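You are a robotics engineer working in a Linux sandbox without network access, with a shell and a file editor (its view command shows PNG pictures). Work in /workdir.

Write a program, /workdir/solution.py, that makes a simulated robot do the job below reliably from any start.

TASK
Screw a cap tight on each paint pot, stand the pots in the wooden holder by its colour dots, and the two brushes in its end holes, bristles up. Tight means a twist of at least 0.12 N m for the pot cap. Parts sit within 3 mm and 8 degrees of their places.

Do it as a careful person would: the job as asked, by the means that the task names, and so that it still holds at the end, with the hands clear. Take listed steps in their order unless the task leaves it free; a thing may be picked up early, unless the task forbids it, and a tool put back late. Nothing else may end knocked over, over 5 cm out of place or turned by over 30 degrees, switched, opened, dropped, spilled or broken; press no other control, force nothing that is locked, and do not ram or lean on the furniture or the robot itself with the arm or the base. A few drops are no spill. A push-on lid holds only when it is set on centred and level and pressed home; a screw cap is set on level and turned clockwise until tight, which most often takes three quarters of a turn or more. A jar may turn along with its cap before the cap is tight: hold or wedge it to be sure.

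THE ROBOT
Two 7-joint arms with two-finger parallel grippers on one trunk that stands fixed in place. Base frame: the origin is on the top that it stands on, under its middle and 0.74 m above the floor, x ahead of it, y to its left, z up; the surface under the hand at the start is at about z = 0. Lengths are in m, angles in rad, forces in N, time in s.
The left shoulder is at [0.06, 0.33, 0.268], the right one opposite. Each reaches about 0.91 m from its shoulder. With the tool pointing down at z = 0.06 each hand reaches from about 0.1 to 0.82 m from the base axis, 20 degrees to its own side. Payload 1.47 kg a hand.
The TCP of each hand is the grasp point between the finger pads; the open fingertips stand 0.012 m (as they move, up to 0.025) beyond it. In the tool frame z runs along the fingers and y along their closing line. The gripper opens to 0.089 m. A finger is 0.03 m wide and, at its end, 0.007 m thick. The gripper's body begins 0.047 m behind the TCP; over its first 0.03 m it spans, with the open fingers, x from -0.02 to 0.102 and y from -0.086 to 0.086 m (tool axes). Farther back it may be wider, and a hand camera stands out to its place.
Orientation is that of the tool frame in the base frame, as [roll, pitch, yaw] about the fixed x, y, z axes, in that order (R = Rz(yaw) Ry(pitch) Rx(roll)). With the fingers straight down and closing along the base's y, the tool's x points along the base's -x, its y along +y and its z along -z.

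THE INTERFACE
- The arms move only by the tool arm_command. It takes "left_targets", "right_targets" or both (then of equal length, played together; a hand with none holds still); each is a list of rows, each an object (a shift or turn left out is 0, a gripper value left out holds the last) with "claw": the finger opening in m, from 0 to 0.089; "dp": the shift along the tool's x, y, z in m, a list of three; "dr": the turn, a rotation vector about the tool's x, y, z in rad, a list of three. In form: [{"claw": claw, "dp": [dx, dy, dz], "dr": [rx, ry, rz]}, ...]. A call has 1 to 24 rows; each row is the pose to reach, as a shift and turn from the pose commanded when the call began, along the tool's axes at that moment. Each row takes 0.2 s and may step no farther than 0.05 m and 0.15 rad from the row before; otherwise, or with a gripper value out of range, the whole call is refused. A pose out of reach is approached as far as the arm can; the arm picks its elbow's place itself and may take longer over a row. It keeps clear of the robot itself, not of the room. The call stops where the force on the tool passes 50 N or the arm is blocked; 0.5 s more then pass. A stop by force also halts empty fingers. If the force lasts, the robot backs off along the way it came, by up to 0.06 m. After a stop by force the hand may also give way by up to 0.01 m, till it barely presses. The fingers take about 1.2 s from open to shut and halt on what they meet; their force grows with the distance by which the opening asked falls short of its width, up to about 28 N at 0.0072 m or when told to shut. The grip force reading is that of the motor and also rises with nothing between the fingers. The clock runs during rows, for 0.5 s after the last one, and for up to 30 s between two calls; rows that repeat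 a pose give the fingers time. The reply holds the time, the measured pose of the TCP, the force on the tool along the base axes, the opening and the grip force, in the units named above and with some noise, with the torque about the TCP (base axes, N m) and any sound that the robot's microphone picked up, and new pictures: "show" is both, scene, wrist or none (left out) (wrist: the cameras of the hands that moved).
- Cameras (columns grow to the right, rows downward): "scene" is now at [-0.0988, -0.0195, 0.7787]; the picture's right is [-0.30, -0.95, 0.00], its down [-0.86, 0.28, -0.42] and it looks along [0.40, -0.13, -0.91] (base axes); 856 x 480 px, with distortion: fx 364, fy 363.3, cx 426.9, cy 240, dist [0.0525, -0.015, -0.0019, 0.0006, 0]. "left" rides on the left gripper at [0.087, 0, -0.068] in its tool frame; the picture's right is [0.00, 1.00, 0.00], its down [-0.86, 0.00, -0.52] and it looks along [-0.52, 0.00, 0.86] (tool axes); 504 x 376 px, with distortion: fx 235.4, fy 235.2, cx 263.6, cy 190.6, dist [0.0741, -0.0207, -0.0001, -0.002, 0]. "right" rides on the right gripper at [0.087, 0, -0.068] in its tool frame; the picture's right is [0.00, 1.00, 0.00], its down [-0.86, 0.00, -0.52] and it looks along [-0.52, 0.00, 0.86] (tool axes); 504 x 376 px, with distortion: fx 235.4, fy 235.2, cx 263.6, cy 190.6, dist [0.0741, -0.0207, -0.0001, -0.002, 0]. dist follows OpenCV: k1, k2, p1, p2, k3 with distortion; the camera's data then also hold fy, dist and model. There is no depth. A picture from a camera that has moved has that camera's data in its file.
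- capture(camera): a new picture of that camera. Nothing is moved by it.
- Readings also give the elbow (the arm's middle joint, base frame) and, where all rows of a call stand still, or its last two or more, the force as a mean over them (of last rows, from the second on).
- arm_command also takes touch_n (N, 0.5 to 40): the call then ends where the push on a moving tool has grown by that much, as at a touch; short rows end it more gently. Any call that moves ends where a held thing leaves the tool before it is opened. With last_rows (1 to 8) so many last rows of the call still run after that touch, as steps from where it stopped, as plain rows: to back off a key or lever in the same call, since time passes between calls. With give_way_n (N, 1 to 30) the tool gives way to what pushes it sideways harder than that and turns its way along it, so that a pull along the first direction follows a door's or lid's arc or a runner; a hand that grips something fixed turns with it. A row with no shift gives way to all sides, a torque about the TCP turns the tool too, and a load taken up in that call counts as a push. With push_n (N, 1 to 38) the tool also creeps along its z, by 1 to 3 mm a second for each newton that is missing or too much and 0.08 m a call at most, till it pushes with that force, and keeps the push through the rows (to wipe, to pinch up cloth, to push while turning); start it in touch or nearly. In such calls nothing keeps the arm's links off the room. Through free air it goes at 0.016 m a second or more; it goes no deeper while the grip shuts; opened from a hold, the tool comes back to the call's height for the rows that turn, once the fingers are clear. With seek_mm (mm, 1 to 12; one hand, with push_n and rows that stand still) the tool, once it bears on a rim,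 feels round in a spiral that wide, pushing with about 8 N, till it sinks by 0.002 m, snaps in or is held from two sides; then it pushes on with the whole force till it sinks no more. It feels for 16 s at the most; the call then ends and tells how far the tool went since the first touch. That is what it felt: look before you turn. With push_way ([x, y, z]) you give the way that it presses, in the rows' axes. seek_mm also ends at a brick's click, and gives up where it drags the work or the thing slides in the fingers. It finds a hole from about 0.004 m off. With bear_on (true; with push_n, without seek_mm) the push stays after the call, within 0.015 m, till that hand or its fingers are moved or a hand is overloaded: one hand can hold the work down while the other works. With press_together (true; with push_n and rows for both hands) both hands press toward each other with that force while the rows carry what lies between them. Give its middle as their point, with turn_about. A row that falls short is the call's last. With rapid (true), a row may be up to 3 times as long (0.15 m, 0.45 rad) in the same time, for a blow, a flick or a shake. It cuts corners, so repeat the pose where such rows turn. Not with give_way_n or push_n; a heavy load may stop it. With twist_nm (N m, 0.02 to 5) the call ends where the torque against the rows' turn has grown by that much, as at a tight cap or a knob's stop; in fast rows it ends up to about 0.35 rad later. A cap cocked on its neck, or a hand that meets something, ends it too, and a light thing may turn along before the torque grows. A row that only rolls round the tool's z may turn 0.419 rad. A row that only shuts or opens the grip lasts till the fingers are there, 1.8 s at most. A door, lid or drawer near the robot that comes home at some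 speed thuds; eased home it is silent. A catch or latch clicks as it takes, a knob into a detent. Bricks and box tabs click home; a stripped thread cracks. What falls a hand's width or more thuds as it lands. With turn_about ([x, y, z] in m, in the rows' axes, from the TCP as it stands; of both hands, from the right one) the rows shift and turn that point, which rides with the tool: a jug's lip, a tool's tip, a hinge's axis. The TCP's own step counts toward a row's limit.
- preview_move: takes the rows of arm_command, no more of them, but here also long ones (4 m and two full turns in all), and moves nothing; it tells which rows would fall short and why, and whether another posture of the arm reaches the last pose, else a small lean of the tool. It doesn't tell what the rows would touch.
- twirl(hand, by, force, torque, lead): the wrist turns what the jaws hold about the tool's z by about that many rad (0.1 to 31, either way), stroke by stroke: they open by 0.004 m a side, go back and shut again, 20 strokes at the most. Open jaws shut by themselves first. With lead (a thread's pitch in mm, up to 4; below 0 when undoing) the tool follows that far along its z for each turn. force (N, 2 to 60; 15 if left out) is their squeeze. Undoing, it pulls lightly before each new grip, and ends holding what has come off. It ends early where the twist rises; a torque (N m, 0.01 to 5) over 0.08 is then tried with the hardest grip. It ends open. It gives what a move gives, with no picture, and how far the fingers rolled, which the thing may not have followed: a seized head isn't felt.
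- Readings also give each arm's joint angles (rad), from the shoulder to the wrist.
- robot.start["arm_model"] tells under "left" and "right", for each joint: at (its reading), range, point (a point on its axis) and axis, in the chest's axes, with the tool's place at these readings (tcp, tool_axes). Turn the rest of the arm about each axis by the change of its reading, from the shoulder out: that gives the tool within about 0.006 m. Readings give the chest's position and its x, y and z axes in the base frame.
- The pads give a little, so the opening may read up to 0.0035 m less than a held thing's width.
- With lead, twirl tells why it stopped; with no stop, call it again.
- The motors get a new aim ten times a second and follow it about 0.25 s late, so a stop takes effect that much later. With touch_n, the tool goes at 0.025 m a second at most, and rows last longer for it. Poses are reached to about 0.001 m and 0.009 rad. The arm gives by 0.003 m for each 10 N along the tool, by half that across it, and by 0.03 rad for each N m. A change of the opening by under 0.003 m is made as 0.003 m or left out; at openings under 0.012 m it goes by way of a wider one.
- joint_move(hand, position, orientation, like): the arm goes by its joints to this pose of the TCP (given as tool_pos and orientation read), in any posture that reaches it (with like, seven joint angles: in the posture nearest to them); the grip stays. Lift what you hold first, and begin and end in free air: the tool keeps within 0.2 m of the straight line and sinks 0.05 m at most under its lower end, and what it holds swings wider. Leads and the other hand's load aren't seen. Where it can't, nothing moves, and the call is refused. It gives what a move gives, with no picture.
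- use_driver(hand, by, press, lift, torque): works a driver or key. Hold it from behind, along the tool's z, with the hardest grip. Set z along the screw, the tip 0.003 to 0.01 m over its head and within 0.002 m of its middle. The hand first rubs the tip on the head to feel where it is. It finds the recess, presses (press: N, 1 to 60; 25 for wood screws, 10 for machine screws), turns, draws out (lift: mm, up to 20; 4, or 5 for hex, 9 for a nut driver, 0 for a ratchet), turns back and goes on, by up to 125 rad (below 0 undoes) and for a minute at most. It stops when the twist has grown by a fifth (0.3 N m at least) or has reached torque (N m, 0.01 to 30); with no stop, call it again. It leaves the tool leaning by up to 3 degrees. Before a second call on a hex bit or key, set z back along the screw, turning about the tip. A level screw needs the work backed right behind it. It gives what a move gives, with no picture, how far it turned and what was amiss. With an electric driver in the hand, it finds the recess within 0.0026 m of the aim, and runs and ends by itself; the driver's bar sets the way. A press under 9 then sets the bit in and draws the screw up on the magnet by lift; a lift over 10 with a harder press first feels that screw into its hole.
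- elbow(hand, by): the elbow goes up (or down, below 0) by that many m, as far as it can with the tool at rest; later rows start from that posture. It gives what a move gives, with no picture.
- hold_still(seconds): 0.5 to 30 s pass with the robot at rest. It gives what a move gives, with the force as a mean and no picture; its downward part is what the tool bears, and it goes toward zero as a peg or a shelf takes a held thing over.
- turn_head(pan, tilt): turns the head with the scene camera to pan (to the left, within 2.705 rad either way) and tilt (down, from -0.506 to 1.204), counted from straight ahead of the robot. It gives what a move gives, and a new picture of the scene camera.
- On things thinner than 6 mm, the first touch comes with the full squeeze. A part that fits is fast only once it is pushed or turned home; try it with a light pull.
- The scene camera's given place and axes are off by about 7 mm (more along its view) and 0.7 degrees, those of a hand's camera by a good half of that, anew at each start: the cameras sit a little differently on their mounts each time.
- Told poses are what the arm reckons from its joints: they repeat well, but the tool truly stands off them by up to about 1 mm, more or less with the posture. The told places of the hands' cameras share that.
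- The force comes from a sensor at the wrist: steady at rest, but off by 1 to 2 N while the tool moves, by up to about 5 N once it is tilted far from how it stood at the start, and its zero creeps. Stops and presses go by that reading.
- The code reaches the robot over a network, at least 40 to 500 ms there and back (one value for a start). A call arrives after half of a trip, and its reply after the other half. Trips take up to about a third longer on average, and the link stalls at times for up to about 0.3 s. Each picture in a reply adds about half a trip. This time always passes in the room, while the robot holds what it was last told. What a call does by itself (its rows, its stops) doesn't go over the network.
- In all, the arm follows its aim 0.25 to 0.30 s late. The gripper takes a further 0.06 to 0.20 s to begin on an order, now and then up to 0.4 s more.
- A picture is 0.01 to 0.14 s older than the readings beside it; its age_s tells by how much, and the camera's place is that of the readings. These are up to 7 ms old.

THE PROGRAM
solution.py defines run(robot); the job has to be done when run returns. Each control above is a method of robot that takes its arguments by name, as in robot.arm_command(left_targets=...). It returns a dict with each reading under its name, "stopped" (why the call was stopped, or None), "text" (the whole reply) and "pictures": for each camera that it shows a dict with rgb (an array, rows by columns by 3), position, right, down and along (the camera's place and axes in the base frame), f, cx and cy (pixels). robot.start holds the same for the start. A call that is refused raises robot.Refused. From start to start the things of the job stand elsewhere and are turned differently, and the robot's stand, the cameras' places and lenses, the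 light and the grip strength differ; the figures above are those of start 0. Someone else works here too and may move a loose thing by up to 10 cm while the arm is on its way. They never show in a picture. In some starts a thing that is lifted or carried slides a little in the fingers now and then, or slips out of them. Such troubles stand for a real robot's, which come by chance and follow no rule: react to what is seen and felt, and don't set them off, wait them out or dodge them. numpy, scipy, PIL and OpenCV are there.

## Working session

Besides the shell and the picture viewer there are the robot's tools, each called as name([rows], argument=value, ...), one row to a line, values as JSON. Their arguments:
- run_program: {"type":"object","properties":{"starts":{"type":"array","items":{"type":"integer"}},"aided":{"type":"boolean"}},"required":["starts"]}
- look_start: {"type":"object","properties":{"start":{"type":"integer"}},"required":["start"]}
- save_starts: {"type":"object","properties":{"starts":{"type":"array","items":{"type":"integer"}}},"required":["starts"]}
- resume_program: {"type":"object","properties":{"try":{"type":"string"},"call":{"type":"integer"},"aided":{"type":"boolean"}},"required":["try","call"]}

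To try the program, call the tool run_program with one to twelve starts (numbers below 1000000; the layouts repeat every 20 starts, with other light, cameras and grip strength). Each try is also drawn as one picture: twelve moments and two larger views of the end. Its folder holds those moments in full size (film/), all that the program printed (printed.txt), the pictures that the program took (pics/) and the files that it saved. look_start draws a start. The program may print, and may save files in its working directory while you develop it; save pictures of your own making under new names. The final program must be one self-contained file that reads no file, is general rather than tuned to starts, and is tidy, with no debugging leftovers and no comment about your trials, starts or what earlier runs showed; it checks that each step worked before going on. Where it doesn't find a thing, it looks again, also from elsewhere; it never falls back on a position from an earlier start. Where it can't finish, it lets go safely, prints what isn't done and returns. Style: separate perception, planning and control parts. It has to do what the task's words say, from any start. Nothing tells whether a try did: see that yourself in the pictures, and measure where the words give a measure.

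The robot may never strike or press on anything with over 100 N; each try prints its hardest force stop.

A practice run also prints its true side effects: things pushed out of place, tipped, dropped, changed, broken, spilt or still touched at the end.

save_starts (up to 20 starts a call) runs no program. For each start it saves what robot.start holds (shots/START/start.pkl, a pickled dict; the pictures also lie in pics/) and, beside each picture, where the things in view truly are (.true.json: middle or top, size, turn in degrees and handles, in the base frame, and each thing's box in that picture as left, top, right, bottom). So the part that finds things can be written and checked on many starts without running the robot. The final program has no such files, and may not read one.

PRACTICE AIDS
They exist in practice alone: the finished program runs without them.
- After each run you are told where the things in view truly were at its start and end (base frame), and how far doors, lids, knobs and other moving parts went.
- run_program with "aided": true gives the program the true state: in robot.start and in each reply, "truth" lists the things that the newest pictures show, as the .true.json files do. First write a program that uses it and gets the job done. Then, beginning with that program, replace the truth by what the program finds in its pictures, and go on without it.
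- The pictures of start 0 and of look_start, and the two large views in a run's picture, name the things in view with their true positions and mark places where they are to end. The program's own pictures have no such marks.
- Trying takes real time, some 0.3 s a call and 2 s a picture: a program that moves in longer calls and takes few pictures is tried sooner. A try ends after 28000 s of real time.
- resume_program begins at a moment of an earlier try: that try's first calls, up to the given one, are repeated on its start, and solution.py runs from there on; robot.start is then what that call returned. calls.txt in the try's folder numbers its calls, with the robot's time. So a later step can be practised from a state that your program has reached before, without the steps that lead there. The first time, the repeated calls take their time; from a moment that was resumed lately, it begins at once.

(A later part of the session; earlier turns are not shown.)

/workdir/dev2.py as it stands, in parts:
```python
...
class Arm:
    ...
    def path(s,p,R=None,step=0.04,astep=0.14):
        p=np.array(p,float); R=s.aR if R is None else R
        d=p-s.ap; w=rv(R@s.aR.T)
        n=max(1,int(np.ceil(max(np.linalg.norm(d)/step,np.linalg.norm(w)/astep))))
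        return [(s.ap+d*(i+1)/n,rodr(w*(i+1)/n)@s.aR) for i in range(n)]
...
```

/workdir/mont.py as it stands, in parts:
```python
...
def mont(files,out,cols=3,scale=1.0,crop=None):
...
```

run_program(starts=[2000,2007,2012,2019,2023,2044,2070,2091,2117,2128,2155,2161])

```text
start 2000: the program ran to its end; ended at 1126 s after 673 calls; force stops 0; side effects: none; picture: runs/040_start2000/film.png
truly, at the start (base frame, m): paint pot middle [0.409, -0.159, 0.031], turned -90.0 degrees; paint pot middle [0.406, 0.054, 0.031], turned 86.0 degrees; paint pot middle [0.395, -0.312, 0.031], turned 163.0 degrees; paint pot middle [0.409, -0.091, 0.031], turned -80.0 degrees; paint pot middle [0.409, -0.228, 0.031], turned -103.0 degrees; paint pot middle [0.389, -0.009, 0.031], turned -54.0 degrees; chubby brush middle [0.308, 0.11, 0.025], turned -90.0 degrees; chubby brush middle [0.308, -0.36, 0.025], turned -90.0 degrees; pot cap middle [0.1, 0.038, 0.007], turned -102.0 degrees; pot cap middle [0.214, -0.023, 0.016], turned 130.0 degrees; pot cap middle [0.156, -0.115, 0.016], turned -64.0 degrees; pot cap middle [0.159, -0.193, 0.016], turned 94.0 degrees; pot cap middle [0.239, -0.24, 0.016], turned 5.0 degrees; pot cap middle [0.179, -0.282, 0.016], turned 6.0 degrees; paints leaflet middle [0.571, -0.125, 0.142], turned -90.0 degrees; paint holder middle [0.307, -0.125, 0.021], turned -90.0 degrees
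truly, at the end (base frame, m): paint pot middle [0.315, -0.02, 0.037], turned 1.0 degrees; paint pot middle [0.315, -0.062, 0.037], turned 106.0 degrees; paint pot middle [0.314, -0.104, 0.037], turned -86.0 degrees; paint pot middle [0.314, -0.146, 0.037], turned -20.0 degrees; paint pot middle [0.315, -0.189, 0.037], turned -178.0 degrees; paint pot middle [0.315, -0.23, 0.037], turned -39.0 degrees; chubby brush middle [0.315, 0.023, 0.086], turned 165.0 degrees; chubby brush middle [0.314, -0.272, 0.086], turned 15.0 degrees; pot cap middle [0.315, -0.062, 0.055], turned 83.0 degrees; pot cap middle [0.315, -0.23, 0.055], turned -50.0 degrees; pot cap middle [0.314, -0.146, 0.055], turned -154.0 degrees; pot cap middle [0.315, -0.02, 0.055], turned 35.0 degrees; pot cap middle [0.315, -0.189, 0.055], turned 125.0 degrees; pot cap middle [0.314, -0.104, 0.055], turned -167.0 degrees; blue tape gun middle [0.264, 0.577, 0.029], turned 5.0 degrees
cap the yellow pot
tighten the yellow pot
cap the orange pot
tighten the orange pot
cap the red pot
tighten the red pot
cap the pink pot
tighten the pink pot
cap the blue pot
tighten the blue pot
cap the brown pot
tighten the brown pot
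stand the yellow pot in the holder
stand the orange pot in the holder
stand the red pot in the holder
stand the pink pot in the holder
stand the blue pot in the holder
stand the brown pot in the holder
stand a brush in the first end hole
stand a brush in the second end hole
all done

start 2007: the program ran to its end; ended at 1206 s after 685 calls; force stops 0; side effects: none; picture: runs/040_start2007/film.png
truly, at the start (base frame, m): paint pot middle [0.409, -0.159, 0.031], turned -90.0 degrees; paint pot middle [0.381, 0.049, 0.031], turned 127.0 degrees; paint pot middle [0.409, -0.296, 0.031], turned -97.0 degrees; paint pot middle [0.409, -0.091, 0.031], turned -80.0 degrees; paint pot middle [0.409, -0.227, 0.031], turned -103.0 degrees; paint pot middle [0.409, -0.022, 0.031], turned -74.0 degrees; chubby brush middle [0.308, 0.11, 0.025], turned -90.0 degrees; chubby brush middle [0.308, -0.36, 0.025], turned -90.0 degrees; pot cap middle [0.15, 0.031, 0.016], turned -51.0 degrees; pot cap middle [0.181, -0.04, 0.016], turned -166.0 degrees; pot cap middle [0.239, -0.094, 0.016], turned 160.0 degrees; pot cap middle [0.138, -0.211, 0.012], turned 173.0 degrees; pot cap middle [0.201, -0.232, 0.016], turned 134.0 degrees; pot cap middle [0.137, -0.27, 0.012], turned 4.0 degrees; paints leaflet middle [0.571, -0.125, 0.142], turned -90.0 degrees; paint holder middle [0.307, -0.125, 0.021], turned -90.0 degrees
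truly, at the end (base frame, m): paint pot middle [0.312, -0.019, 0.037], turned 0.0 degrees; paint pot middle [0.312, -0.063, 0.037], turned -23.0 degrees; paint pot middle [0.311, -0.105, 0.037], turned 7.0 degrees; paint pot middle [0.311, -0.146, 0.037], turned -17.0 degrees; paint pot middle [0.31, -0.189, 0.037], turned 3.0 degrees; paint pot middle [0.31, -0.231, 0.037], turned -45.0 degrees; chubby brush middle [0.312, 0.022, 0.086], turned 166.0 degrees; chubby brush middle [0.31, -0.273, 0.086], turned 14.0 degrees; pot cap middle [0.312, -0.063, 0.055], turned -51.0 degrees; pot cap middle [0.311, -0.146, 0.055], turned 47.0 degrees; pot cap middle [0.31, -0.189, 0.055], turned 41.0 degrees; pot cap middle [0.312, -0.019, 0.055], turned 86.0 degrees; pot cap middle [0.311, -0.105, 0.055], turned 73.0 degrees; pot cap middle [0.31, -0.231, 0.055], turned -130.0 degrees; blue tape gun middle [0.263, 0.577, 0.029], turned 5.0 degrees
cap the yellow pot
tighten the yellow pot
cap the orange pot
tighten the orange pot
cap the red pot
setback while trying to cap the red pot: there is no clear path
cap the red pot
tighten the red pot
cap the pink pot
tighten the pink pot
cap the blue pot
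tighten the blue pot
cap the brown pot
tighten the brown pot
stand the yellow pot in the holder
stand the orange pot in the holder
stand the red pot in the holder
stand the pink pot in the holder
stand the blue pot in the holder
stand the brown pot in the holder
stand a brush in the first end hole
stand a brush in the second end hole
all done

start 2012: the program ran to its end; ended at 1200 s after 762 calls; force stops 0; side effects: none; picture: runs/040_start2012/film.png
truly, at the start (base frame, m): paint pot middle [0.482, -0.172, 0.031], turned 118.0 degrees; paint pot middle [0.443, 0.068, 0.031], turned 57.0 degrees; paint pot middle [0.427, -0.312, 0.031], turned -47.0 degrees; paint pot middle [0.491, -0.1, 0.031], turned -11.0 degrees; paint pot middle [0.459, -0.227, 0.031], turned -103.0 degrees; paint pot middle [0.459, -0.022, 0.031], turned -74.0 degrees; chubby brush middle [0.358, 0.11, 0.025], turned -90.0 degrees; chubby brush middle [0.358, -0.36, 0.025], turned -90.0 degrees; pot cap middle [0.14, 0.061, 0.007], turned 69.0 degrees; pot cap middle [0.24, -0.006, 0.016], turned -170.0 degrees; pot cap middle [0.235, -0.103, 0.016], turned -72.0 degrees; pot cap middle [0.22, -0.165, 0.016], turned -124.0 degrees; pot cap middle [0.188, -0.254, 0.012], turned 110.0 degrees; pot cap middle [0.254, -0.343, 0.016], turned 3.0 degrees; paint holder middle [0.357, -0.125, 0.021], turned -90.0 degrees; paints leaflet middle [0.621, -0.125, 0.142], turned -90.0 degrees
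truly, at the end (base frame, m): paint pot middle [0.364, -0.02, 0.037], turned 79.0 degrees; paint pot middle [0.363, -0.063, 0.037], turned -107.0 degrees; paint pot middle [0.364, -0.103, 0.037], turned -30.0 degrees; paint pot middle [0.363, -0.145, 0.037], turned 40.0 degrees; paint pot middle [0.364, -0.187, 0.037], turned -85.0 degrees; paint pot middle [0.363, -0.23, 0.037], turned 91.0 degrees; chubby brush middle [0.363, 0.023, 0.086], turned 168.0 degrees; chubby brush middle [0.362, -0.272, 0.086], turned 14.0 degrees; pot cap middle [0.363, -0.063, 0.055], turned 56.0 degrees; pot cap middle [0.363, -0.23, 0.055], turned 159.0 degrees; pot cap middle [0.363, -0.145, 0.055], turned 145.0 degrees; pot cap middle [0.364, -0.02, 0.055], turned 31.0 degrees; pot cap middle [0.364, -0.187, 0.055], turned -77.0 degrees; pot cap middle [0.364, -0.103, 0.055], turned -146.0 degrees; blue tape gun middle [0.313, 0.577, 0.029], turned 5.0 degrees
cap the yellow pot
tighten the yellow pot
cap the orange pot
tighten the orange pot
cap the red pot
tighten the red pot
setback while trying to tighten the red pot: the red pot slipped out of the fingers
tighten the red pot
cap the pink pot
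tighten the pink pot
cap the blue pot
tighten the blue pot
cap the brown pot
tighten the brown pot
stand the yellow pot in the holder
stand the orange pot in the holder
stand the red pot in the holder
stand the pink pot in the holder
stand the blue pot in the holder
stand the brown pot in the holder
stand a brush in the first end hole
stand a brush in the second end hole
all done

start 2019: the program ran to its end; ended at 1210 s after 696 calls; force stops 0; side effects: none; picture: runs/040_start2019/film.png
truly, at the start (base frame, m): paint pot middle [0.409, -0.109, 0.031], turned -90.0 degrees; paint pot middle [0.424, 0.112, 0.031], turned -30.0 degrees; paint pot middle [0.42, -0.29, 0.031], turned 17.0 degrees; paint pot middle [0.375, -0.045, 0.031], turned -89.0 degrees; paint pot middle [0.409, -0.177, 0.031], turned -103.0 degrees; paint pot middle [0.386, 0.02, 0.031], turned 85.0 degrees; chubby brush middle [0.308, 0.16, 0.025], turned -90.0 degrees; chubby brush middle [0.308, -0.31, 0.025], turned -90.0 degrees; pot cap middle [0.109, 0.13, 0.007], turned 91.0 degrees; pot cap middle [0.162, 0.024, 0.016], turned -90.0 degrees; pot cap middle [0.134, -0.061, 0.012], turned -70.0 degrees; pot cap middle [0.23, -0.108, 0.016], turned 141.0 degrees; pot cap middle [0.141, -0.167, 0.013], turned 45.0 degrees; pot cap middle [0.156, -0.262, 0.016], turned -44.0 degrees; paints leaflet middle [0.571, -0.075, 0.142], turned -90.0 degrees; paints project board middle [0.412, -0.075, 0.013], turned -90.0 degrees
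truly, at the end (base frame, m): paint pot middle [0.315, 0.031, 0.037], turned -16.0 degrees; paint pot middle [0.313, -0.011, 0.037], turned -165.0 degrees; paint pot middle [0.314, -0.053, 0.037], turned 138.0 degrees; paint pot middle [0.315, -0.096, 0.037], turned -29.0 degrees; paint pot middle [0.314, -0.137, 0.037], turned -29.0 degrees; paint pot middle [0.313, -0.179, 0.037], turned -66.0 degrees; chubby brush middle [0.313, 0.074, 0.086], turned 164.0 degrees; chubby brush middle [0.315, -0.223, 0.086], turned 29.0 degrees; pot cap middle [0.313, -0.011, 0.055], turned 62.0 degrees; pot cap middle [0.313, -0.179, 0.055], turned -91.0 degrees; pot cap middle [0.315, -0.096, 0.055], turned -104.0 degrees; pot cap middle [0.315, 0.031, 0.055], turned 54.0 degrees; pot cap middle [0.314, -0.137, 0.055], turned -70.0 degrees; pot cap middle [0.314, -0.053, 0.055], turned -133.0 degrees; blue tape gun middle [0.263, 0.627, 0.029], turned 5.0 degrees
cap the yellow pot
tighten the yellow pot
cap the orange pot
tighten the orange pot
cap the red pot
tighten the red pot
cap the pink pot
tighten the pink pot
cap the blue pot
tighten the blue pot
cap the brown pot
tighten the brown pot
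stand the yellow pot in the holder
stand the orange pot in the holder
stand the red pot in the holder
stand the pink pot in the holder
stand the blue pot in the holder
stand the brown pot in the holder
stand a brush in the first end hole
stand a brush in the second end hole
all done

start 2023: the program ran to its end; ended at 1154 s after 666 calls; force stops 0; side effects: none; picture: runs/040_start2023/film.png
truly, at the start (base frame, m): paint pot middle [0.409, -0.059, 0.031], turned -90.0 degrees; paint pot middle [0.41, 0.162, 0.031], turned 25.0 degrees; paint pot middle [0.382, -0.19, 0.031], turned 17.0 degrees; paint pot middle [0.409, 0.009, 0.031], turned -80.0 degrees; paint pot middle [0.409, -0.127, 0.031], turned -103.0 degrees; paint pot middle [0.414, 0.092, 0.031], turned -101.0 degrees; chubby brush middle [0.308, 0.21, 0.025], turned -90.0 degrees; chubby brush middle [0.308, -0.26, 0.025], turned -90.0 degrees; pot cap middle [0.137, 0.168, 0.012], turned -175.0 degrees; pot cap middle [0.133, 0.019, 0.011], turned -33.0 degrees; pot cap middle [0.204, 0.009, 0.016], turned 170.0 degrees; pot cap middle [0.23, -0.051, 0.016], turned -138.0 degrees; pot cap middle [0.167, -0.079, 0.016], turned -115.0 degrees; pot cap middle [0.206, -0.195, 0.016], turned -70.0 degrees; paints leaflet middle [0.571, -0.025, 0.142], turned -90.0 degrees; paint holder middle [0.307, -0.025, 0.021], turned -90.0 degrees
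truly, at the end (base frame, m): paint pot middle [0.315, 0.08, 0.037], turned -45.0 degrees; paint pot middle [0.315, 0.038, 0.037], turned 45.0 degrees; paint pot middle [0.314, -0.004, 0.037], turned -56.0 degrees; paint pot middle [0.315, -0.046, 0.037], turned -34.0 degrees; paint pot middle [0.315, -0.088, 0.037], turned -31.0 degrees; paint pot middle [0.315, -0.13, 0.037], turned -86.0 degrees; chubby brush middle [0.315, 0.122, 0.086], turned 164.0 degrees; chubby brush middle [0.315, -0.173, 0.086], turned 30.0 degrees; pot cap middle [0.315, 0.038, 0.055], turned -33.0 degrees; pot cap middle [0.315, -0.13, 0.055], turned -60.0 degrees; pot cap middle [0.315, -0.046, 0.055], turned 5.0 degrees; pot cap middle [0.315, 0.08, 0.055], turned 72.0 degrees; pot cap middle [0.315, -0.088, 0.055], turned 167.0 degrees; pot cap middle [0.314, -0.004, 0.055], turned 52.0 degrees; blue tape gun middle [0.263, 0.677, 0.029], turned 5.0 degrees
cap the yellow pot
tighten the yellow pot
cap the orange pot
tighten the orange pot
cap the red pot
tighten the red pot
cap the pink pot
tighten the pink pot
cap the blue pot
tighten the blue pot
cap the brown pot
tighten the brown pot
stand the yellow pot in the holder
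stand the orange pot in the holder
stand the red pot in the holder
stand the pink pot in the holder
stand the blue pot in the holder
stand the brown pot in the holder
stand a brush in the first end hole
stand a brush in the second end hole
all done

start 2044: the program ran to its end; ended at 1143 s after 695 calls; force stops 0; side effects: none; picture: runs/040_start2044/film.png
truly, at the start (base frame, m): paint pot middle [0.438, -0.055, 0.031], turned -177.0 degrees; paint pot middle [0.448, 0.143, 0.031], turned 170.0 degrees; paint pot middle [0.478, -0.242, 0.031], turned 81.0 degrees; paint pot middle [0.431, 0.011, 0.031], turned -45.0 degrees; paint pot middle [0.433, -0.129, 0.031], turned 10.0 degrees; paint pot middle [0.422, 0.091, 0.031], turned 99.0 degrees; chubby brush middle [0.358, 0.21, 0.025], turned -90.0 degrees; chubby brush middle [0.358, -0.26, 0.025], turned -90.0 degrees; pot cap middle [0.193, 0.189, 0.014], turned 149.0 degrees; pot cap middle [0.233, 0.079, 0.016], turned -116.0 degrees; pot cap middle [0.254, 0.009, 0.016], turned 170.0 degrees; pot cap middle [0.188, -0.053, 0.013], turned -140.0 degrees; pot cap middle [0.191, -0.161, 0.013], turned 33.0 degrees; pot cap middle [0.231, -0.223, 0.016], turned -24.0 degrees; paints leaflet middle [0.621, -0.025, 0.142], turned -90.0 degrees; paint holder middle [0.357, -0.025, 0.021], turned -90.0 degrees
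truly, at the end (base frame, m): paint pot middle [0.364, 0.08, 0.037], turned -146.0 degrees; paint pot middle [0.363, 0.038, 0.037], turned -159.0 degrees; paint pot middle [0.363, -0.003, 0.037], turned 86.0 degrees; paint pot middle [0.364, -0.045, 0.037], turned -167.0 degrees; paint pot middle [0.365, -0.087, 0.037], turned 91.0 degrees; paint pot middle [0.364, -0.13, 0.037], turned 53.0 degrees; chubby brush middle [0.363, 0.123, 0.086], turned 180.0 degrees; chubby brush middle [0.365, -0.173, 0.086], turned 30.0 degrees; pot cap middle [0.363, 0.038, 0.055], turned 171.0 degrees; pot cap middle [0.364, -0.13, 0.055], turned -42.0 degrees; pot cap middle [0.364, -0.045, 0.055], turned -147.0 degrees; pot cap middle [0.364, 0.08, 0.055], turned 115.0 degrees; pot cap middle [0.365, -0.087, 0.055], turned -24.0 degrees; pot cap middle [0.363, -0.003, 0.055], turned -168.0 degrees; blue tape gun middle [0.313, 0.677, 0.029], turned 5.0 degrees
cap the yellow pot
tighten the yellow pot
cap the orange pot
tighten the orange pot
cap the red pot
tighten the red pot
cap the pink pot
tighten the pink pot
cap the blue pot
tighten the blue pot
cap the brown pot
tighten the brown pot
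stand the yellow pot in the holder
stand the orange pot in the holder
stand the red pot in the holder
stand the pink pot in the holder
stand the blue pot in the holder
stand the brown pot in the holder
stand a brush in the first end hole
stand a brush in the second end hole
all done

start 2070: the program ran to its end; ended at 1104 s after 690 calls; force stops 0; side effects: none; picture: runs/040_start2070/film.png
truly, at the start (base frame, m): paint pot middle [0.459, -0.059, 0.031], turned -90.0 degrees; paint pot middle [0.48, 0.133, 0.031], turned 63.0 degrees; paint pot middle [0.487, -0.224, 0.031], turned 98.0 degrees; paint pot middle [0.427, 0.007, 0.031], turned 57.0 degrees; paint pot middle [0.459, -0.127, 0.031], turned -103.0 degrees; paint pot middle [0.459, 0.078, 0.031], turned -74.0 degrees; chubby brush middle [0.358, 0.21, 0.025], turned -90.0 degrees; chubby brush middle [0.358, -0.26, 0.025], turned -90.0 degrees; pot cap middle [0.285, 0.142, 0.016], turned 46.0 degrees; pot cap middle [0.264, 0.077, 0.016], turned 130.0 degrees; pot cap middle [0.192, 0.052, 0.014], turned 161.0 degrees; pot cap middle [0.192, -0.056, 0.014], turned 8.0 degrees; pot cap middle [0.188, -0.168, 0.013], turned 173.0 degrees; pot cap middle [0.243, -0.201, 0.016], turned -5.0 degrees; paints leaflet middle [0.621, -0.025, 0.142], turned -90.0 degrees; paint holder middle [0.357, -0.025, 0.021], turned -90.0 degrees
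truly, at the end (base frame, m): paint pot middle [0.364, 0.079, 0.037], turned -46.0 degrees; paint pot middle [0.364, 0.037, 0.037], turned 89.0 degrees; paint pot middle [0.364, -0.004, 0.037], turned 59.0 degrees; paint pot middle [0.363, -0.046, 0.037], turned 165.0 degrees; paint pot middle [0.362, -0.088, 0.037], turned -1.0 degrees; paint pot middle [0.363, -0.13, 0.037], turned -74.0 degrees; chubby brush middle [0.364, 0.123, 0.086], turned -180.0 degrees; chubby brush middle [0.362, -0.173, 0.086], turned 30.0 degrees; pot cap middle [0.364, 0.037, 0.055], turned -93.0 degrees; pot cap middle [0.363, -0.13, 0.055], turned -35.0 degrees; pot cap middle [0.363, -0.046, 0.055], turned -165.0 degrees; pot cap middle [0.364, 0.079, 0.055], turned -68.0 degrees; pot cap middle [0.362, -0.088, 0.055], turned 128.0 degrees; pot cap middle [0.364, -0.004, 0.055], turned -179.0 degrees; blue tape gun middle [0.313, 0.677, 0.029], turned 5.0 degrees
cap the yellow pot
tighten the yellow pot
cap the orange pot
tighten the orange pot
cap the red pot
tighten the red pot
cap the pink pot
tighten the pink pot
cap the blue pot
tighten the blue pot
cap the brown pot
tighten the brown pot
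stand the yellow pot in the holder
stand the orange pot in the holder
stand the red pot in the holder
stand the pink pot in the holder
stand the blue pot in the holder
stand the brown pot in the holder
stand a brush in the first end hole
stand a brush in the second end hole
all done

start 2091: the program ran to its end; ended at 1147 s after 724 calls; force stops 0; side effects: none; picture: runs/040_start2091/film.png
truly, at the start (base frame, m): paint pot middle [0.43, -0.101, 0.031], turned 24.0 degrees; paint pot middle [0.459, 0.096, 0.031], turned -86.0 degrees; paint pot middle [0.459, -0.246, 0.031], turned -97.0 degrees; paint pot middle [0.459, -0.041, 0.031], turned -80.0 degrees; paint pot middle [0.428, -0.17, 0.031], turned 156.0 degrees; paint pot middle [0.459, 0.028, 0.031], turned -74.0 degrees; chubby brush middle [0.358, 0.16, 0.025], turned -90.0 degrees; chubby brush middle [0.358, -0.31, 0.025], turned -90.0 degrees; pot cap middle [0.203, 0.12, 0.016], turned -111.0 degrees; pot cap middle [0.217, 0.039, 0.016], turned 7.0 degrees; pot cap middle [0.192, -0.035, 0.014], turned 12.0 degrees; pot cap middle [0.201, -0.112, 0.016], turned -167.0 degrees; pot cap middle [0.191, -0.211, 0.013], turned 113.0 degrees; pot cap middle [0.19, -0.279, 0.013], turned 139.0 degrees; paint holder middle [0.357, -0.075, 0.021], turned -90.0 degrees; paints leaflet middle [0.621, -0.075, 0.142], turned -90.0 degrees
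truly, at the end (base frame, m): paint pot middle [0.365, 0.031, 0.037], turned 84.0 degrees; paint pot middle [0.365, -0.011, 0.037], turned -98.0 degrees; paint pot middle [0.364, -0.054, 0.037], turned 9.0 degrees; paint pot middle [0.366, -0.096, 0.037], turned -104.0 degrees; paint pot middle [0.366, -0.137, 0.037], turned -143.0 degrees; paint pot middle [0.366, -0.18, 0.037], turned -85.0 degrees; chubby brush middle [0.364, 0.074, 0.086], turned 165.0 degrees; chubby brush middle [0.367, -0.222, 0.086], turned 15.0 degrees; pot cap middle [0.365, -0.011, 0.055], turned 28.0 degrees; pot cap middle [0.366, -0.18, 0.055], turned 146.0 degrees; pot cap middle [0.366, -0.096, 0.055], turned -130.0 degrees; pot cap middle [0.365, 0.031, 0.055], turned 103.0 degrees; pot cap middle [0.366, -0.137, 0.055], turned 12.0 degrees; pot cap middle [0.364, -0.054, 0.055], turned 100.0 degrees; blue tape gun middle [0.313, 0.627, 0.029], turned 5.0 degrees
cap the yellow pot
tighten the yellow pot
cap the orange pot
tighten the orange pot
cap the red pot
tighten the red pot
cap the pink pot
setback while trying to cap the pink pot: the pink pot is not where it was
cap the pink pot
tighten the pink pot
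cap the blue pot
tighten the blue pot
cap the brown pot
tighten the brown pot
stand the yellow pot in the holder
stand the orange pot in the holder
stand the red pot in the holder
stand the pink pot in the holder
stand the blue pot in the holder
stand the brown pot in the holder
stand a brush in the first end hole
stand a brush in the second end hole
all done

start 2117: the program ran to its end; ended at 1175 s after 685 calls; force stops 0; side effects: none; picture: runs/040_start2117/film.png
truly, at the start (base frame, m): paint pot middle [0.424, -0.062, 0.031], turned 164.0 degrees; paint pot middle [0.392, 0.135, 0.031], turned -36.0 degrees; paint pot middle [0.375, -0.166, 0.031], turned 119.0 degrees; paint pot middle [0.396, 0.013, 0.031], turned 55.0 degrees; paint pot middle [0.439, -0.118, 0.031], turned 160.0 degrees; paint pot middle [0.409, 0.078, 0.031], turned -74.0 degrees; chubby brush middle [0.308, 0.21, 0.025], turned -90.0 degrees; chubby brush middle [0.308, -0.26, 0.025], turned -90.0 degrees; pot cap middle [0.142, 0.104, 0.014], turned 62.0 degrees; pot cap middle [0.152, 0.045, 0.016], turned 101.0 degrees; pot cap middle [0.21, 0.026, 0.016], turned 27.0 degrees; pot cap middle [0.135, -0.042, 0.012], turned 158.0 degrees; pot cap middle [0.142, -0.126, 0.014], turned 36.0 degrees; pot cap middle [0.179, -0.196, 0.016], turned -45.0 degrees; paints leaflet middle [0.571, -0.025, 0.142], turned -90.0 degrees; paint holder middle [0.307, -0.025, 0.021], turned -90.0 degrees
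truly, at the end (base frame, m): paint pot middle [0.313, 0.081, 0.037], turned 139.0 degrees; paint pot middle [0.313, 0.039, 0.037], turned 8.0 degrees; paint pot middle [0.313, -0.003, 0.037], turned -147.0 degrees; paint pot middle [0.313, -0.045, 0.037], turned 100.0 degrees; paint pot middle [0.313, -0.087, 0.037], turned 79.0 degrees; paint pot middle [0.313, -0.13, 0.037], turned -40.0 degrees; chubby brush middle [0.314, 0.123, 0.086], turned 165.0 degrees; chubby brush middle [0.312, -0.172, 0.086], turned 30.0 degrees; pot cap middle [0.313, 0.039, 0.055], turned 44.0 degrees; pot cap middle [0.313, -0.13, 0.055], turned -91.0 degrees; pot cap middle [0.313, -0.045, 0.055], turned -123.0 degrees; pot cap middle [0.313, 0.081, 0.055], turned 60.0 degrees; pot cap middle [0.313, -0.087, 0.055], turned 134.0 degrees; pot cap middle [0.313, -0.003, 0.055], turned -117.0 degrees; blue tape gun middle [0.263, 0.677, 0.029], turned 5.0 degrees
cap the yellow pot
tighten the yellow pot
cap the orange pot
tighten the orange pot
cap the red pot
tighten the red pot
cap the pink pot
tighten the pink pot
cap the blue pot
tighten the blue pot
cap the brown pot
tighten the brown pot
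stand the yellow pot in the holder
stand the orange pot in the holder
stand the red pot in the holder
stand the pink pot in the holder
stand the blue pot in the holder
stand the brown pot in the holder
stand a brush in the first end hole
stand a brush in the second end hole
all done

start 2128: the program ran to its end; ended at 1443 s after 754 calls; force stops 0; side effects: none; picture: runs/040_start2128/film.png
truly, at the start (base frame, m): paint pot middle [0.379, -0.021, 0.031], turned 85.0 degrees; paint pot middle [0.417, 0.238, 0.031], turned 141.0 degrees; paint pot middle [0.435, -0.195, 0.031], turned -32.0 degrees; paint pot middle [0.435, 0.06, 0.031], turned 126.0 degrees; paint pot middle [0.409, -0.077, 0.031], turned -103.0 degrees; paint pot middle [0.44, 0.133, 0.031], turned 167.0 degrees; chubby brush middle [0.308, 0.26, 0.025], turned -90.0 degrees; chubby brush middle [0.308, -0.21, 0.025], turned -90.0 degrees; pot cap middle [0.182, 0.207, 0.016], turned -169.0 degrees; pot cap middle [0.142, 0.128, 0.014], turned -100.0 degrees; pot cap middle [0.239, 0.08, 0.016], turned -95.0 degrees; pot cap middle [0.238, -0.017, 0.016], turned -98.0 degrees; pot cap middle [0.221, -0.129, 0.016], turned -95.0 degrees; pot cap middle [0.149, -0.158, 0.016], turned -145.0 degrees; paints leaflet middle [0.571, 0.025, 0.142], turned -90.0 degrees; paints project board middle [0.412, 0.025, 0.013], turned -90.0 degrees
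truly, at the end (base frame, m): paint pot middle [0.317, 0.13, 0.037], turned 22.0 degrees; paint pot middle [0.316, 0.088, 0.037], turned 161.0 degrees; paint pot middle [0.316, 0.046, 0.037], turned -112.0 degrees; paint pot middle [0.316, 0.003, 0.037], turned 167.0 degrees; paint pot middle [0.315, -0.039, 0.037], turned -27.0 degrees; paint pot middle [0.316, -0.08, 0.037], turned -173.0 degrees; chubby brush middle [0.317, 0.173, 0.086], turned 180.0 degrees; chubby brush middle [0.315, -0.122, 0.086], turned 45.0 degrees; pot cap middle [0.316, 0.088, 0.055], turned 19.0 degrees; pot cap middle [0.316, -0.08, 0.055], turned 66.0 degrees; pot cap middle [0.316, 0.003, 0.055], turned 97.0 degrees; pot cap middle [0.317, 0.13, 0.055], turned 4.0 degrees; pot cap middle [0.315, -0.039, 0.055], turned -155.0 degrees; pot cap middle [0.316, 0.046, 0.055], turned -29.0 degrees; blue tape gun middle [0.263, 0.727, 0.029], turned 5.0 degrees
cap the yellow pot
tighten the yellow pot
cap the orange pot
tighten the orange pot
cap the red pot
tighten the red pot
cap the pink pot
tighten the pink pot
cap the blue pot
setback while trying to cap the blue pot: the left fingers shut to 0.0000 m, not on what was meant
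cap the blue pot
tighten the blue pot
cap the brown pot
tighten the brown pot
stand the yellow pot in the holder
setback while trying to stand the yellow pot in the holder: the yellow pot slipped out of the fingers
stand the yellow pot in the holder
stand the orange pot in the holder
stand the red pot in the holder
stand the pink pot in the holder
stand the blue pot in the holder
stand the brown pot in the holder
stand a brush in the first end hole
stand a brush in the second end hole
all done

start 2155: the program ran to its end; ended at 1167 s after 739 calls; force stops 0; side effects: none; picture: runs/040_start2155/film.png
truly, at the start (base frame, m): paint pot middle [0.459, -0.059, 0.031], turned -90.0 degrees; paint pot middle [0.47, 0.147, 0.031], turned -141.0 degrees; paint pot middle [0.488, -0.197, 0.031], turned -164.0 degrees; paint pot middle [0.459, 0.009, 0.031], turned -80.0 degrees; paint pot middle [0.486, -0.133, 0.031], turned 122.0 degrees; paint pot middle [0.459, 0.078, 0.031], turned -74.0 degrees; chubby brush middle [0.358, 0.21, 0.025], turned -90.0 degrees; chubby brush middle [0.358, -0.26, 0.025], turned -90.0 degrees; pot cap middle [0.227, 0.179, 0.016], turned 131.0 degrees; pot cap middle [0.193, 0.097, 0.014], turned 89.0 degrees; pot cap middle [0.286, 0.046, 0.016], turned -51.0 degrees; pot cap middle [0.231, -0.044, 0.016], turned -177.0 degrees; pot cap middle [0.188, -0.105, 0.013], turned -59.0 degrees; pot cap middle [0.219, -0.234, 0.016], turned 76.0 degrees; paint holder middle [0.357, -0.025, 0.021], turned -90.0 degrees; paints project board middle [0.462, -0.025, 0.013], turned -90.0 degrees
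truly, at the end (base frame, m): paint pot middle [0.366, 0.078, 0.037], turned -61.0 degrees; paint pot middle [0.364, 0.037, 0.037], turned -82.0 degrees; paint pot middle [0.365, -0.005, 0.037], turned -163.0 degrees; paint pot middle [0.363, -0.047, 0.037], turned -49.0 degrees; paint pot middle [0.364, -0.089, 0.037], turned 62.0 degrees; paint pot middle [0.362, -0.131, 0.037], turned -74.0 degrees; chubby brush middle [0.367, 0.123, 0.086], turned -180.0 degrees; chubby brush middle [0.362, -0.174, 0.086], turned 29.0 degrees; pot cap middle [0.364, 0.037, 0.055], turned 22.0 degrees; pot cap middle [0.362, -0.131, 0.055], turned -150.0 degrees; pot cap middle [0.363, -0.047, 0.055], turned 175.0 degrees; pot cap middle [0.366, 0.078, 0.055], turned 2.0 degrees; pot cap middle [0.364, -0.089, 0.055], turned 66.0 degrees; pot cap middle [0.365, -0.005, 0.055], turned -74.0 degrees; blue tape gun middle [0.313, 0.677, 0.029], turned 5.0 degrees
cap the yellow pot
tighten the yellow pot
cap the orange pot
setback while trying to cap the orange pot: the right fingers shut to 0.0000 m, not on what was meant
cap the orange pot
tighten the orange pot
cap the red pot
tighten the red pot
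cap the pink pot
tighten the pink pot
cap the blue pot
tighten the blue pot
cap the brown pot
tighten the brown pot
stand the yellow pot in the holder
stand the orange pot in the holder
stand the red pot in the holder
stand the pink pot in the holder
stand the blue pot in the holder
stand the brown pot in the holder
stand a brush in the first end hole
stand a brush in the second end hole
all done

start 2161: the program ran to its end; ended at 1149 s after 726 calls; force stops 0; side effects: none; picture: runs/040_start2161/film.png
truly, at the start (base frame, m): paint pot middle [0.459, -0.109, 0.031], turned -90.0 degrees; paint pot middle [0.459, 0.096, 0.031], turned -86.0 degrees; paint pot middle [0.459, -0.246, 0.031], turned -97.0 degrees; paint pot middle [0.473, -0.056, 0.031], turned -125.0 degrees; paint pot middle [0.425, -0.186, 0.031], turned 108.0 degrees; paint pot middle [0.438, 0.041, 0.031], turned -74.0 degrees; chubby brush middle [0.358, 0.16, 0.025], turned -90.0 degrees; chubby brush middle [0.358, -0.31, 0.025], turned -90.0 degrees; pot cap middle [0.193, 0.132, 0.014], turned -142.0 degrees; pot cap middle [0.253, 0.01, 0.016], turned 84.0 degrees; pot cap middle [0.219, -0.042, 0.016], turned -93.0 degrees; pot cap middle [0.273, -0.111, 0.016], turned -141.0 degrees; pot cap middle [0.205, -0.127, 0.016], turned 169.0 degrees; pot cap middle [0.206, -0.27, 0.016], turned 15.0 degrees; paint holder middle [0.357, -0.075, 0.021], turned -90.0 degrees; paints leaflet middle [0.621, -0.075, 0.142], turned -90.0 degrees
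truly, at the end (base frame, m): paint pot middle [0.363, 0.033, 0.037], turned -30.0 degrees; paint pot middle [0.363, -0.01, 0.037], turned 108.0 degrees; paint pot middle [0.364, -0.051, 0.037], turned 9.0 degrees; paint pot middle [0.363, -0.093, 0.037], turned -80.0 degrees; paint pot middle [0.363, -0.136, 0.037], turned 3.0 degrees; paint pot middle [0.363, -0.177, 0.037], turned -88.0 degrees; chubby brush middle [0.362, 0.074, 0.086], turned 166.0 degrees; chubby brush middle [0.363, -0.22, 0.086], turned 15.0 degrees; pot cap middle [0.363, -0.01, 0.055], turned 168.0 degrees; pot cap middle [0.363, -0.177, 0.055], turned -96.0 degrees; pot cap middle [0.363, -0.093, 0.055], turned 102.0 degrees; pot cap middle [0.363, 0.033, 0.055], turned 68.0 degrees; pot cap middle [0.363, -0.136, 0.055], turned -102.0 degrees; pot cap middle [0.364, -0.051, 0.055], turned 61.0 degrees; blue tape gun middle [0.313, 0.627, 0.029], turned 5.0 degrees
cap the yellow pot
tighten the yellow pot
cap the orange pot
tighten the orange pot
cap the red pot
setback while trying to cap the red pot: the cap does not go home
cap the red pot
tighten the red pot
cap the pink pot
tighten the pink pot
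cap the blue pot
tighten the blue pot
cap the brown pot
tighten the brown pot
stand the yellow pot in the holder
stand the orange pot in the holder
stand the red pot in the holder
stand the pink pot in the holder
stand the blue pot in the holder
stand the brown pot in the holder
stand a brush in the first end hole
stand a brush in the second end hole
all done
```

View /workdir/runs/040_start2128/film.png

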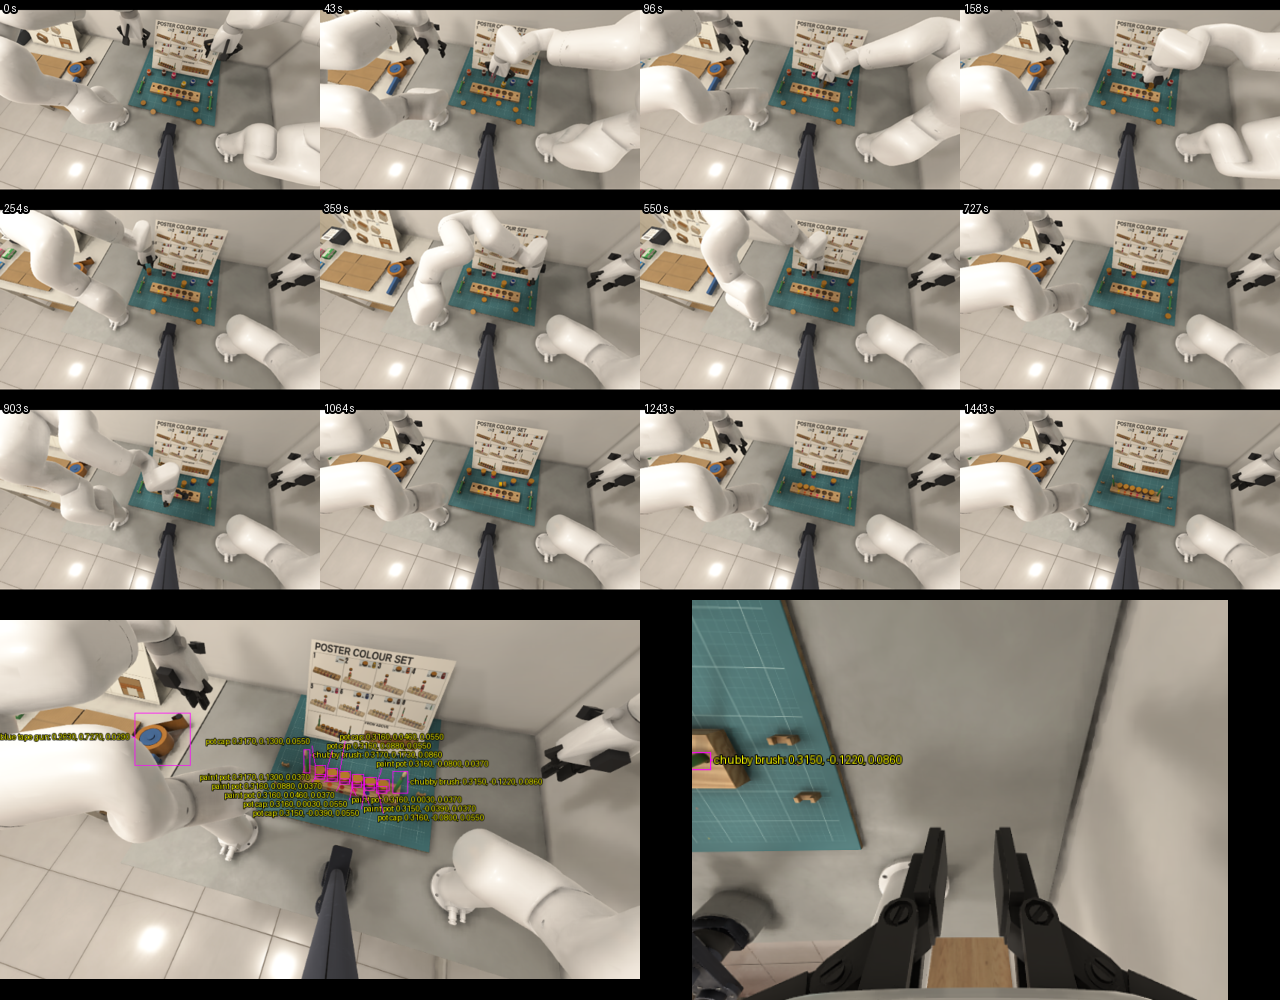

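```bash
cd /workdir && ls runs/040_start2128/film runs/040_start2128/pics | tr '\n' ' ' | cut -c1-900; echo; ls runs/040_start2128/pics/*.png | sort -t/ -k4 -n | tail -12; head -5 runs/040_start2161/calls.txt | cut -c1-250; cat mont.py
```

```text
runs/040_start2128/film: 00_0s.png 01_43s.png 02_96s.png 03_158s.png 04_254s.png 05_359s.png 06_550s.png 07_727s.png 08_903s.png 09_1064s.png 10_1243s.png 11_1443s.png  runs/040_start2128/pics: 000_left.json 000_left.png 000_right.json 000_right.png 000_scene.json 000_scene.png 004_scene.json 004_scene.png 006_left.json 006_left.png 010_left.json 010_left.png 014_left.json 014_left.png 017_left.json 017_left.png 023_right.json 023_right.png 026_right.json 026_right.png 030_right.json 030_right.png 034_right.json 034_right.png 039_right.json 039_right.png 046_right.json 046_right.png 048_right.json 048_right.png 050_right.json 050_right.png 058_right.json 058_right.png 073_right.json 073_right.png 088_right.json 088_right.png 098_right.json 098_right.png 103_right.json 103_right.png 116_right.json 116_right.png 125_right.json 125_right.png 131_right.json 131_right.png 134_right.json 134_r

runs/040_start2128/pics/783_right.png
runs/040_start2128/pics/787_right.png
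runs/040_start2128/pics/789_right.png
runs/040_start2128/pics/795_scene.png
runs/040_start2128/pics/797_left.png
runs/040_start2128/pics/799_left.png
runs/040_start2128/pics/801_left.png
runs/040_start2128/pics/803_left.png
runs/040_start2128/pics/806_right.png
runs/040_start2128/pics/808_right.png
runs/040_start2128/pics/810_right.png
runs/040_start2128/pics/812_right.png
1 3.4 s joint_move
2 6.6 s joint_move
3 6.7 s capture
4 10.6 s joint_move
5 10.7 s capture
import sys,cv2,numpy as np,os
def mont(files,out,cols=3,scale=1.0,crop=None):
    ims=[]
    for f in files:
        im=cv2.imread(f) if isinstance(f,str) else f
        if crop: im=im[crop[1]:crop[3],crop[0]:crop[2]]
        im=cv2.resize(im,None,fx=scale,fy=scale,interpolation=cv2.INTER_CUBIC if scale>1 else cv2.INTER_AREA)
        if isinstance(f,str): cv2.putText(im,os.path.basename(f)[:-4],(3,14),0,0.5,(0,255,255),1)
        ims.append(im)
    h=max(i.shape[0] for i in ims);w=max(i.shape[1] for i in ims)
    ims=[cv2.copyMakeBorder(i,0,h-i.shape[0],0,w-i.shape[1],0) for i in ims]
    while len(ims)%cols: ims.append(np.zeros_like(ims[0]))
    cv2.imwrite(out,np.vstack([np.hstack(ims[i:i+cols]) for i in range(0,len(ims),cols)]))
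if __name__=='__main__':
    mont(sys.argv[4:],sys.argv[1],int(sys.argv[2]),float(sys.argv[3]))
```

```bash
cd /workdir && cat > endviews.py <<'EOF'
import sys,glob,os,json,cv2,numpy as np
from mont import mont
ims=[]
for d in sorted(glob.glob('runs/%s_*'%sys.argv[1])):
    fs=sorted(glob.glob(d+'/pics/*.png'),key=lambda f:int(os.path.basename(f).split('_')[0]))
    f=fs[int(sys.argv[2])]; im=cv2.imread(f)[:290]; cv2.putText(im,d[-5:],(3,14),0,0.5,(0,255,255),1); ims.append(im)
mont(ims,'endv.png',3,1.0)
EOF
python3 endviews.py 040 -1
```

```text
(no output)
```

View /workdir/endv.png

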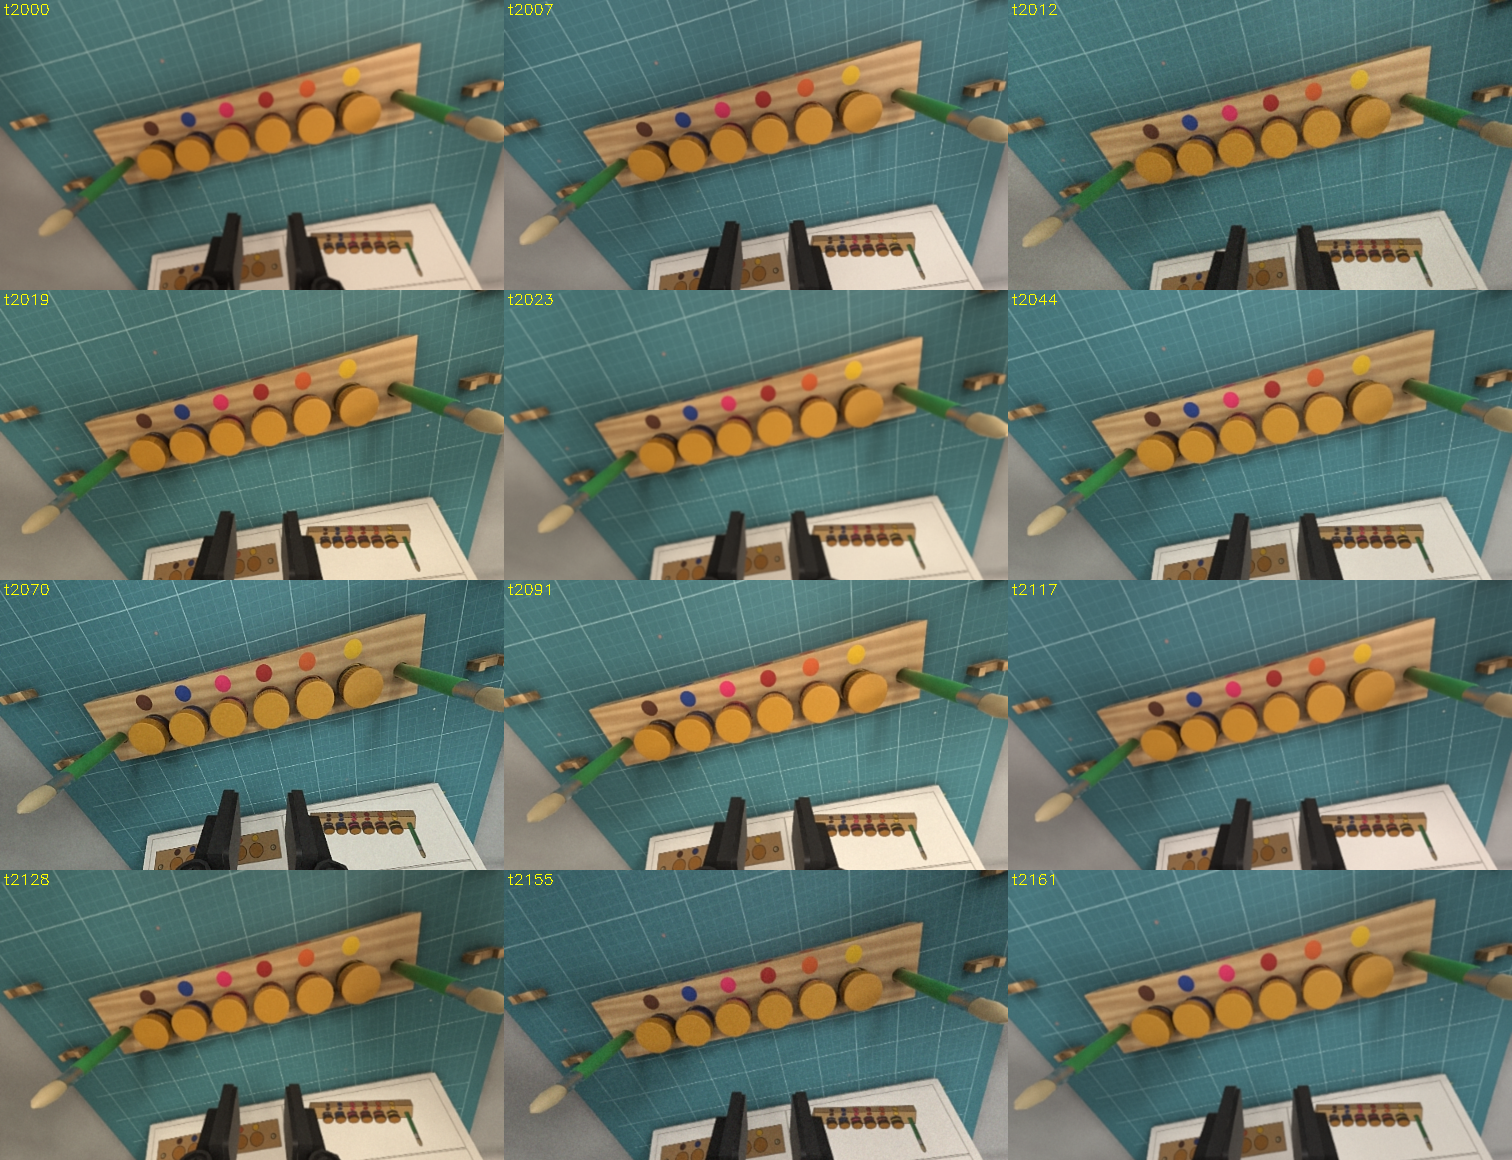

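```bash
cd /workdir && for r in 2128 2155 2161 2091 2007 2012; do echo $r $(ls runs/040_start$r/pics/*scene.png | xargs -n1 basename | sort -n | tr '\n' ' '); done; ls runs/040_start2155/pics/*.png | xargs -n1 basename | sort -n | sed -n 14,45p | tr '\n' ' '; echo;  ls runs/040_start2161/pics/*.png | xargs -n1 basename | sort -n | sed -n 30,75p | tr '\n' ' '; echo; ls runs/040_start2128/pics/*.png | xargs -n1 basename | sort -n | sed -n 55,90p | tr '\n' ' '
```

```text
2128 000_scene.png 004_scene.png 402_scene.png 609_scene.png 795_scene.png
2155 000_scene.png 004_scene.png 134_scene.png 775_scene.png
2161 000_scene.png 004_scene.png 270_scene.png 762_scene.png
2091 000_scene.png 004_scene.png 339_scene.png 760_scene.png
2007 000_scene.png 004_scene.png 257_scene.png 723_scene.png
2012 000_scene.png 004_scene.png 291_scene.png 799_scene.png
043_right.png 046_right.png 048_right.png 055_right.png 070_right.png 085_right.png 095_right.png 100_right.png 117_right.png 124_right.png 134_scene.png 136_left.png 138_left.png 140_left.png 143_left.png 146_right.png 148_right.png 151_right.png 153_right.png 159_left.png 164_left.png 167_left.png 169_left.png 172_left.png 175_left.png 184_left.png 197_left.png 210_left.png 219_left.png 223_left.png 236_left.png 245_left.png 
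157_left.png 170_left.png 184_left.png 197_left.png 206_left.png 210_left.png 222_left.png 231_left.png 236_left.png 239_left.png 241_left.png 243_left.png 246_left.png 249_left.png 252_left.png 255_left.png 258_left.png 263_left.png 270_scene.png 272_left.png 274_left.png 276_left.png 278_left.png 281_right.png 283_right.png 286_right.png 288_right.png 294_left.png 299_left.png 302_left.png 305_left.png 314_right.png 327_right.png 340_right.png 348_right.png 352_right.png 365_right.png 371_right.png 376_right.png 381_right.png 383_right.png 385_right.png 391_right.png 404_right.png 419_left.png 427_left.png 
402_scene.png 404_left.png 406_left.png 408_left.png 410_left.png 413_right.png 415_right.png 417_right.png 419_right.png 425_left.png 430_left.png 432_left.png 434_left.png 443_right.png 456_right.png 469_right.png 477_right.png 481_right.png 494_right.png 500_right.png 505_right.png 507_right.png 517_left.png 522_left.png 524_left.png 526_left.png 532_left.png 543_left.png 555_left.png 566_left.png 574_left.png 578_left.png 592_left.png 598_left.png 604_left.png 609_scene.png 
```

```bash
cd /workdir && P=runs/040_start; ls ${P}2128/pics/*.png | xargs -n1 basename | sort -n | sed -n 50,56p | tr '\n' ' '; python3 mont.py m1.png 4 0.8 ${P}2155/pics/124_right.png ${P}2155/pics/146_right.png ${P}2155/pics/148_right.png ${P}2155/pics/159_left.png  ${P}2161/pics/231_left.png ${P}2161/pics/236_left.png ${P}2161/pics/241_left.png ${P}2161/pics/243_left.png ${P}2161/pics/249_left.png ${P}2161/pics/258_left.png ${P}2161/pics/263_left.png ${P}2161/pics/302_left.png; sed -n 115,135p ${P}2155/calls.txt | cut -c1-200
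```

```text
360_left.png 368_left.png 372_left.png 385_left.png 393_left.png 402_scene.png 404_left.png 115 197.5 s capture
116 200.2 s joint_move
117 200.3 s capture
118 202.5 s joint_move
119 202.6 s capture
120 205.5 s joint_move
121 208.5 s joint_move
122 208.7 s capture
123 210.6 s joint_move
124 210.6 s capture
125 213.4 s joint_move
126 213.5 s capture
127 215.6 s joint_move
128 215.7 s capture
129 236.0 s joint_move
130 238.1 s joint_move
131 239.3 s arm_command
132 240.3 s arm_command
133 240.4 s capture
134 241.8 s arm_command
135 244.7 s arm_command
```

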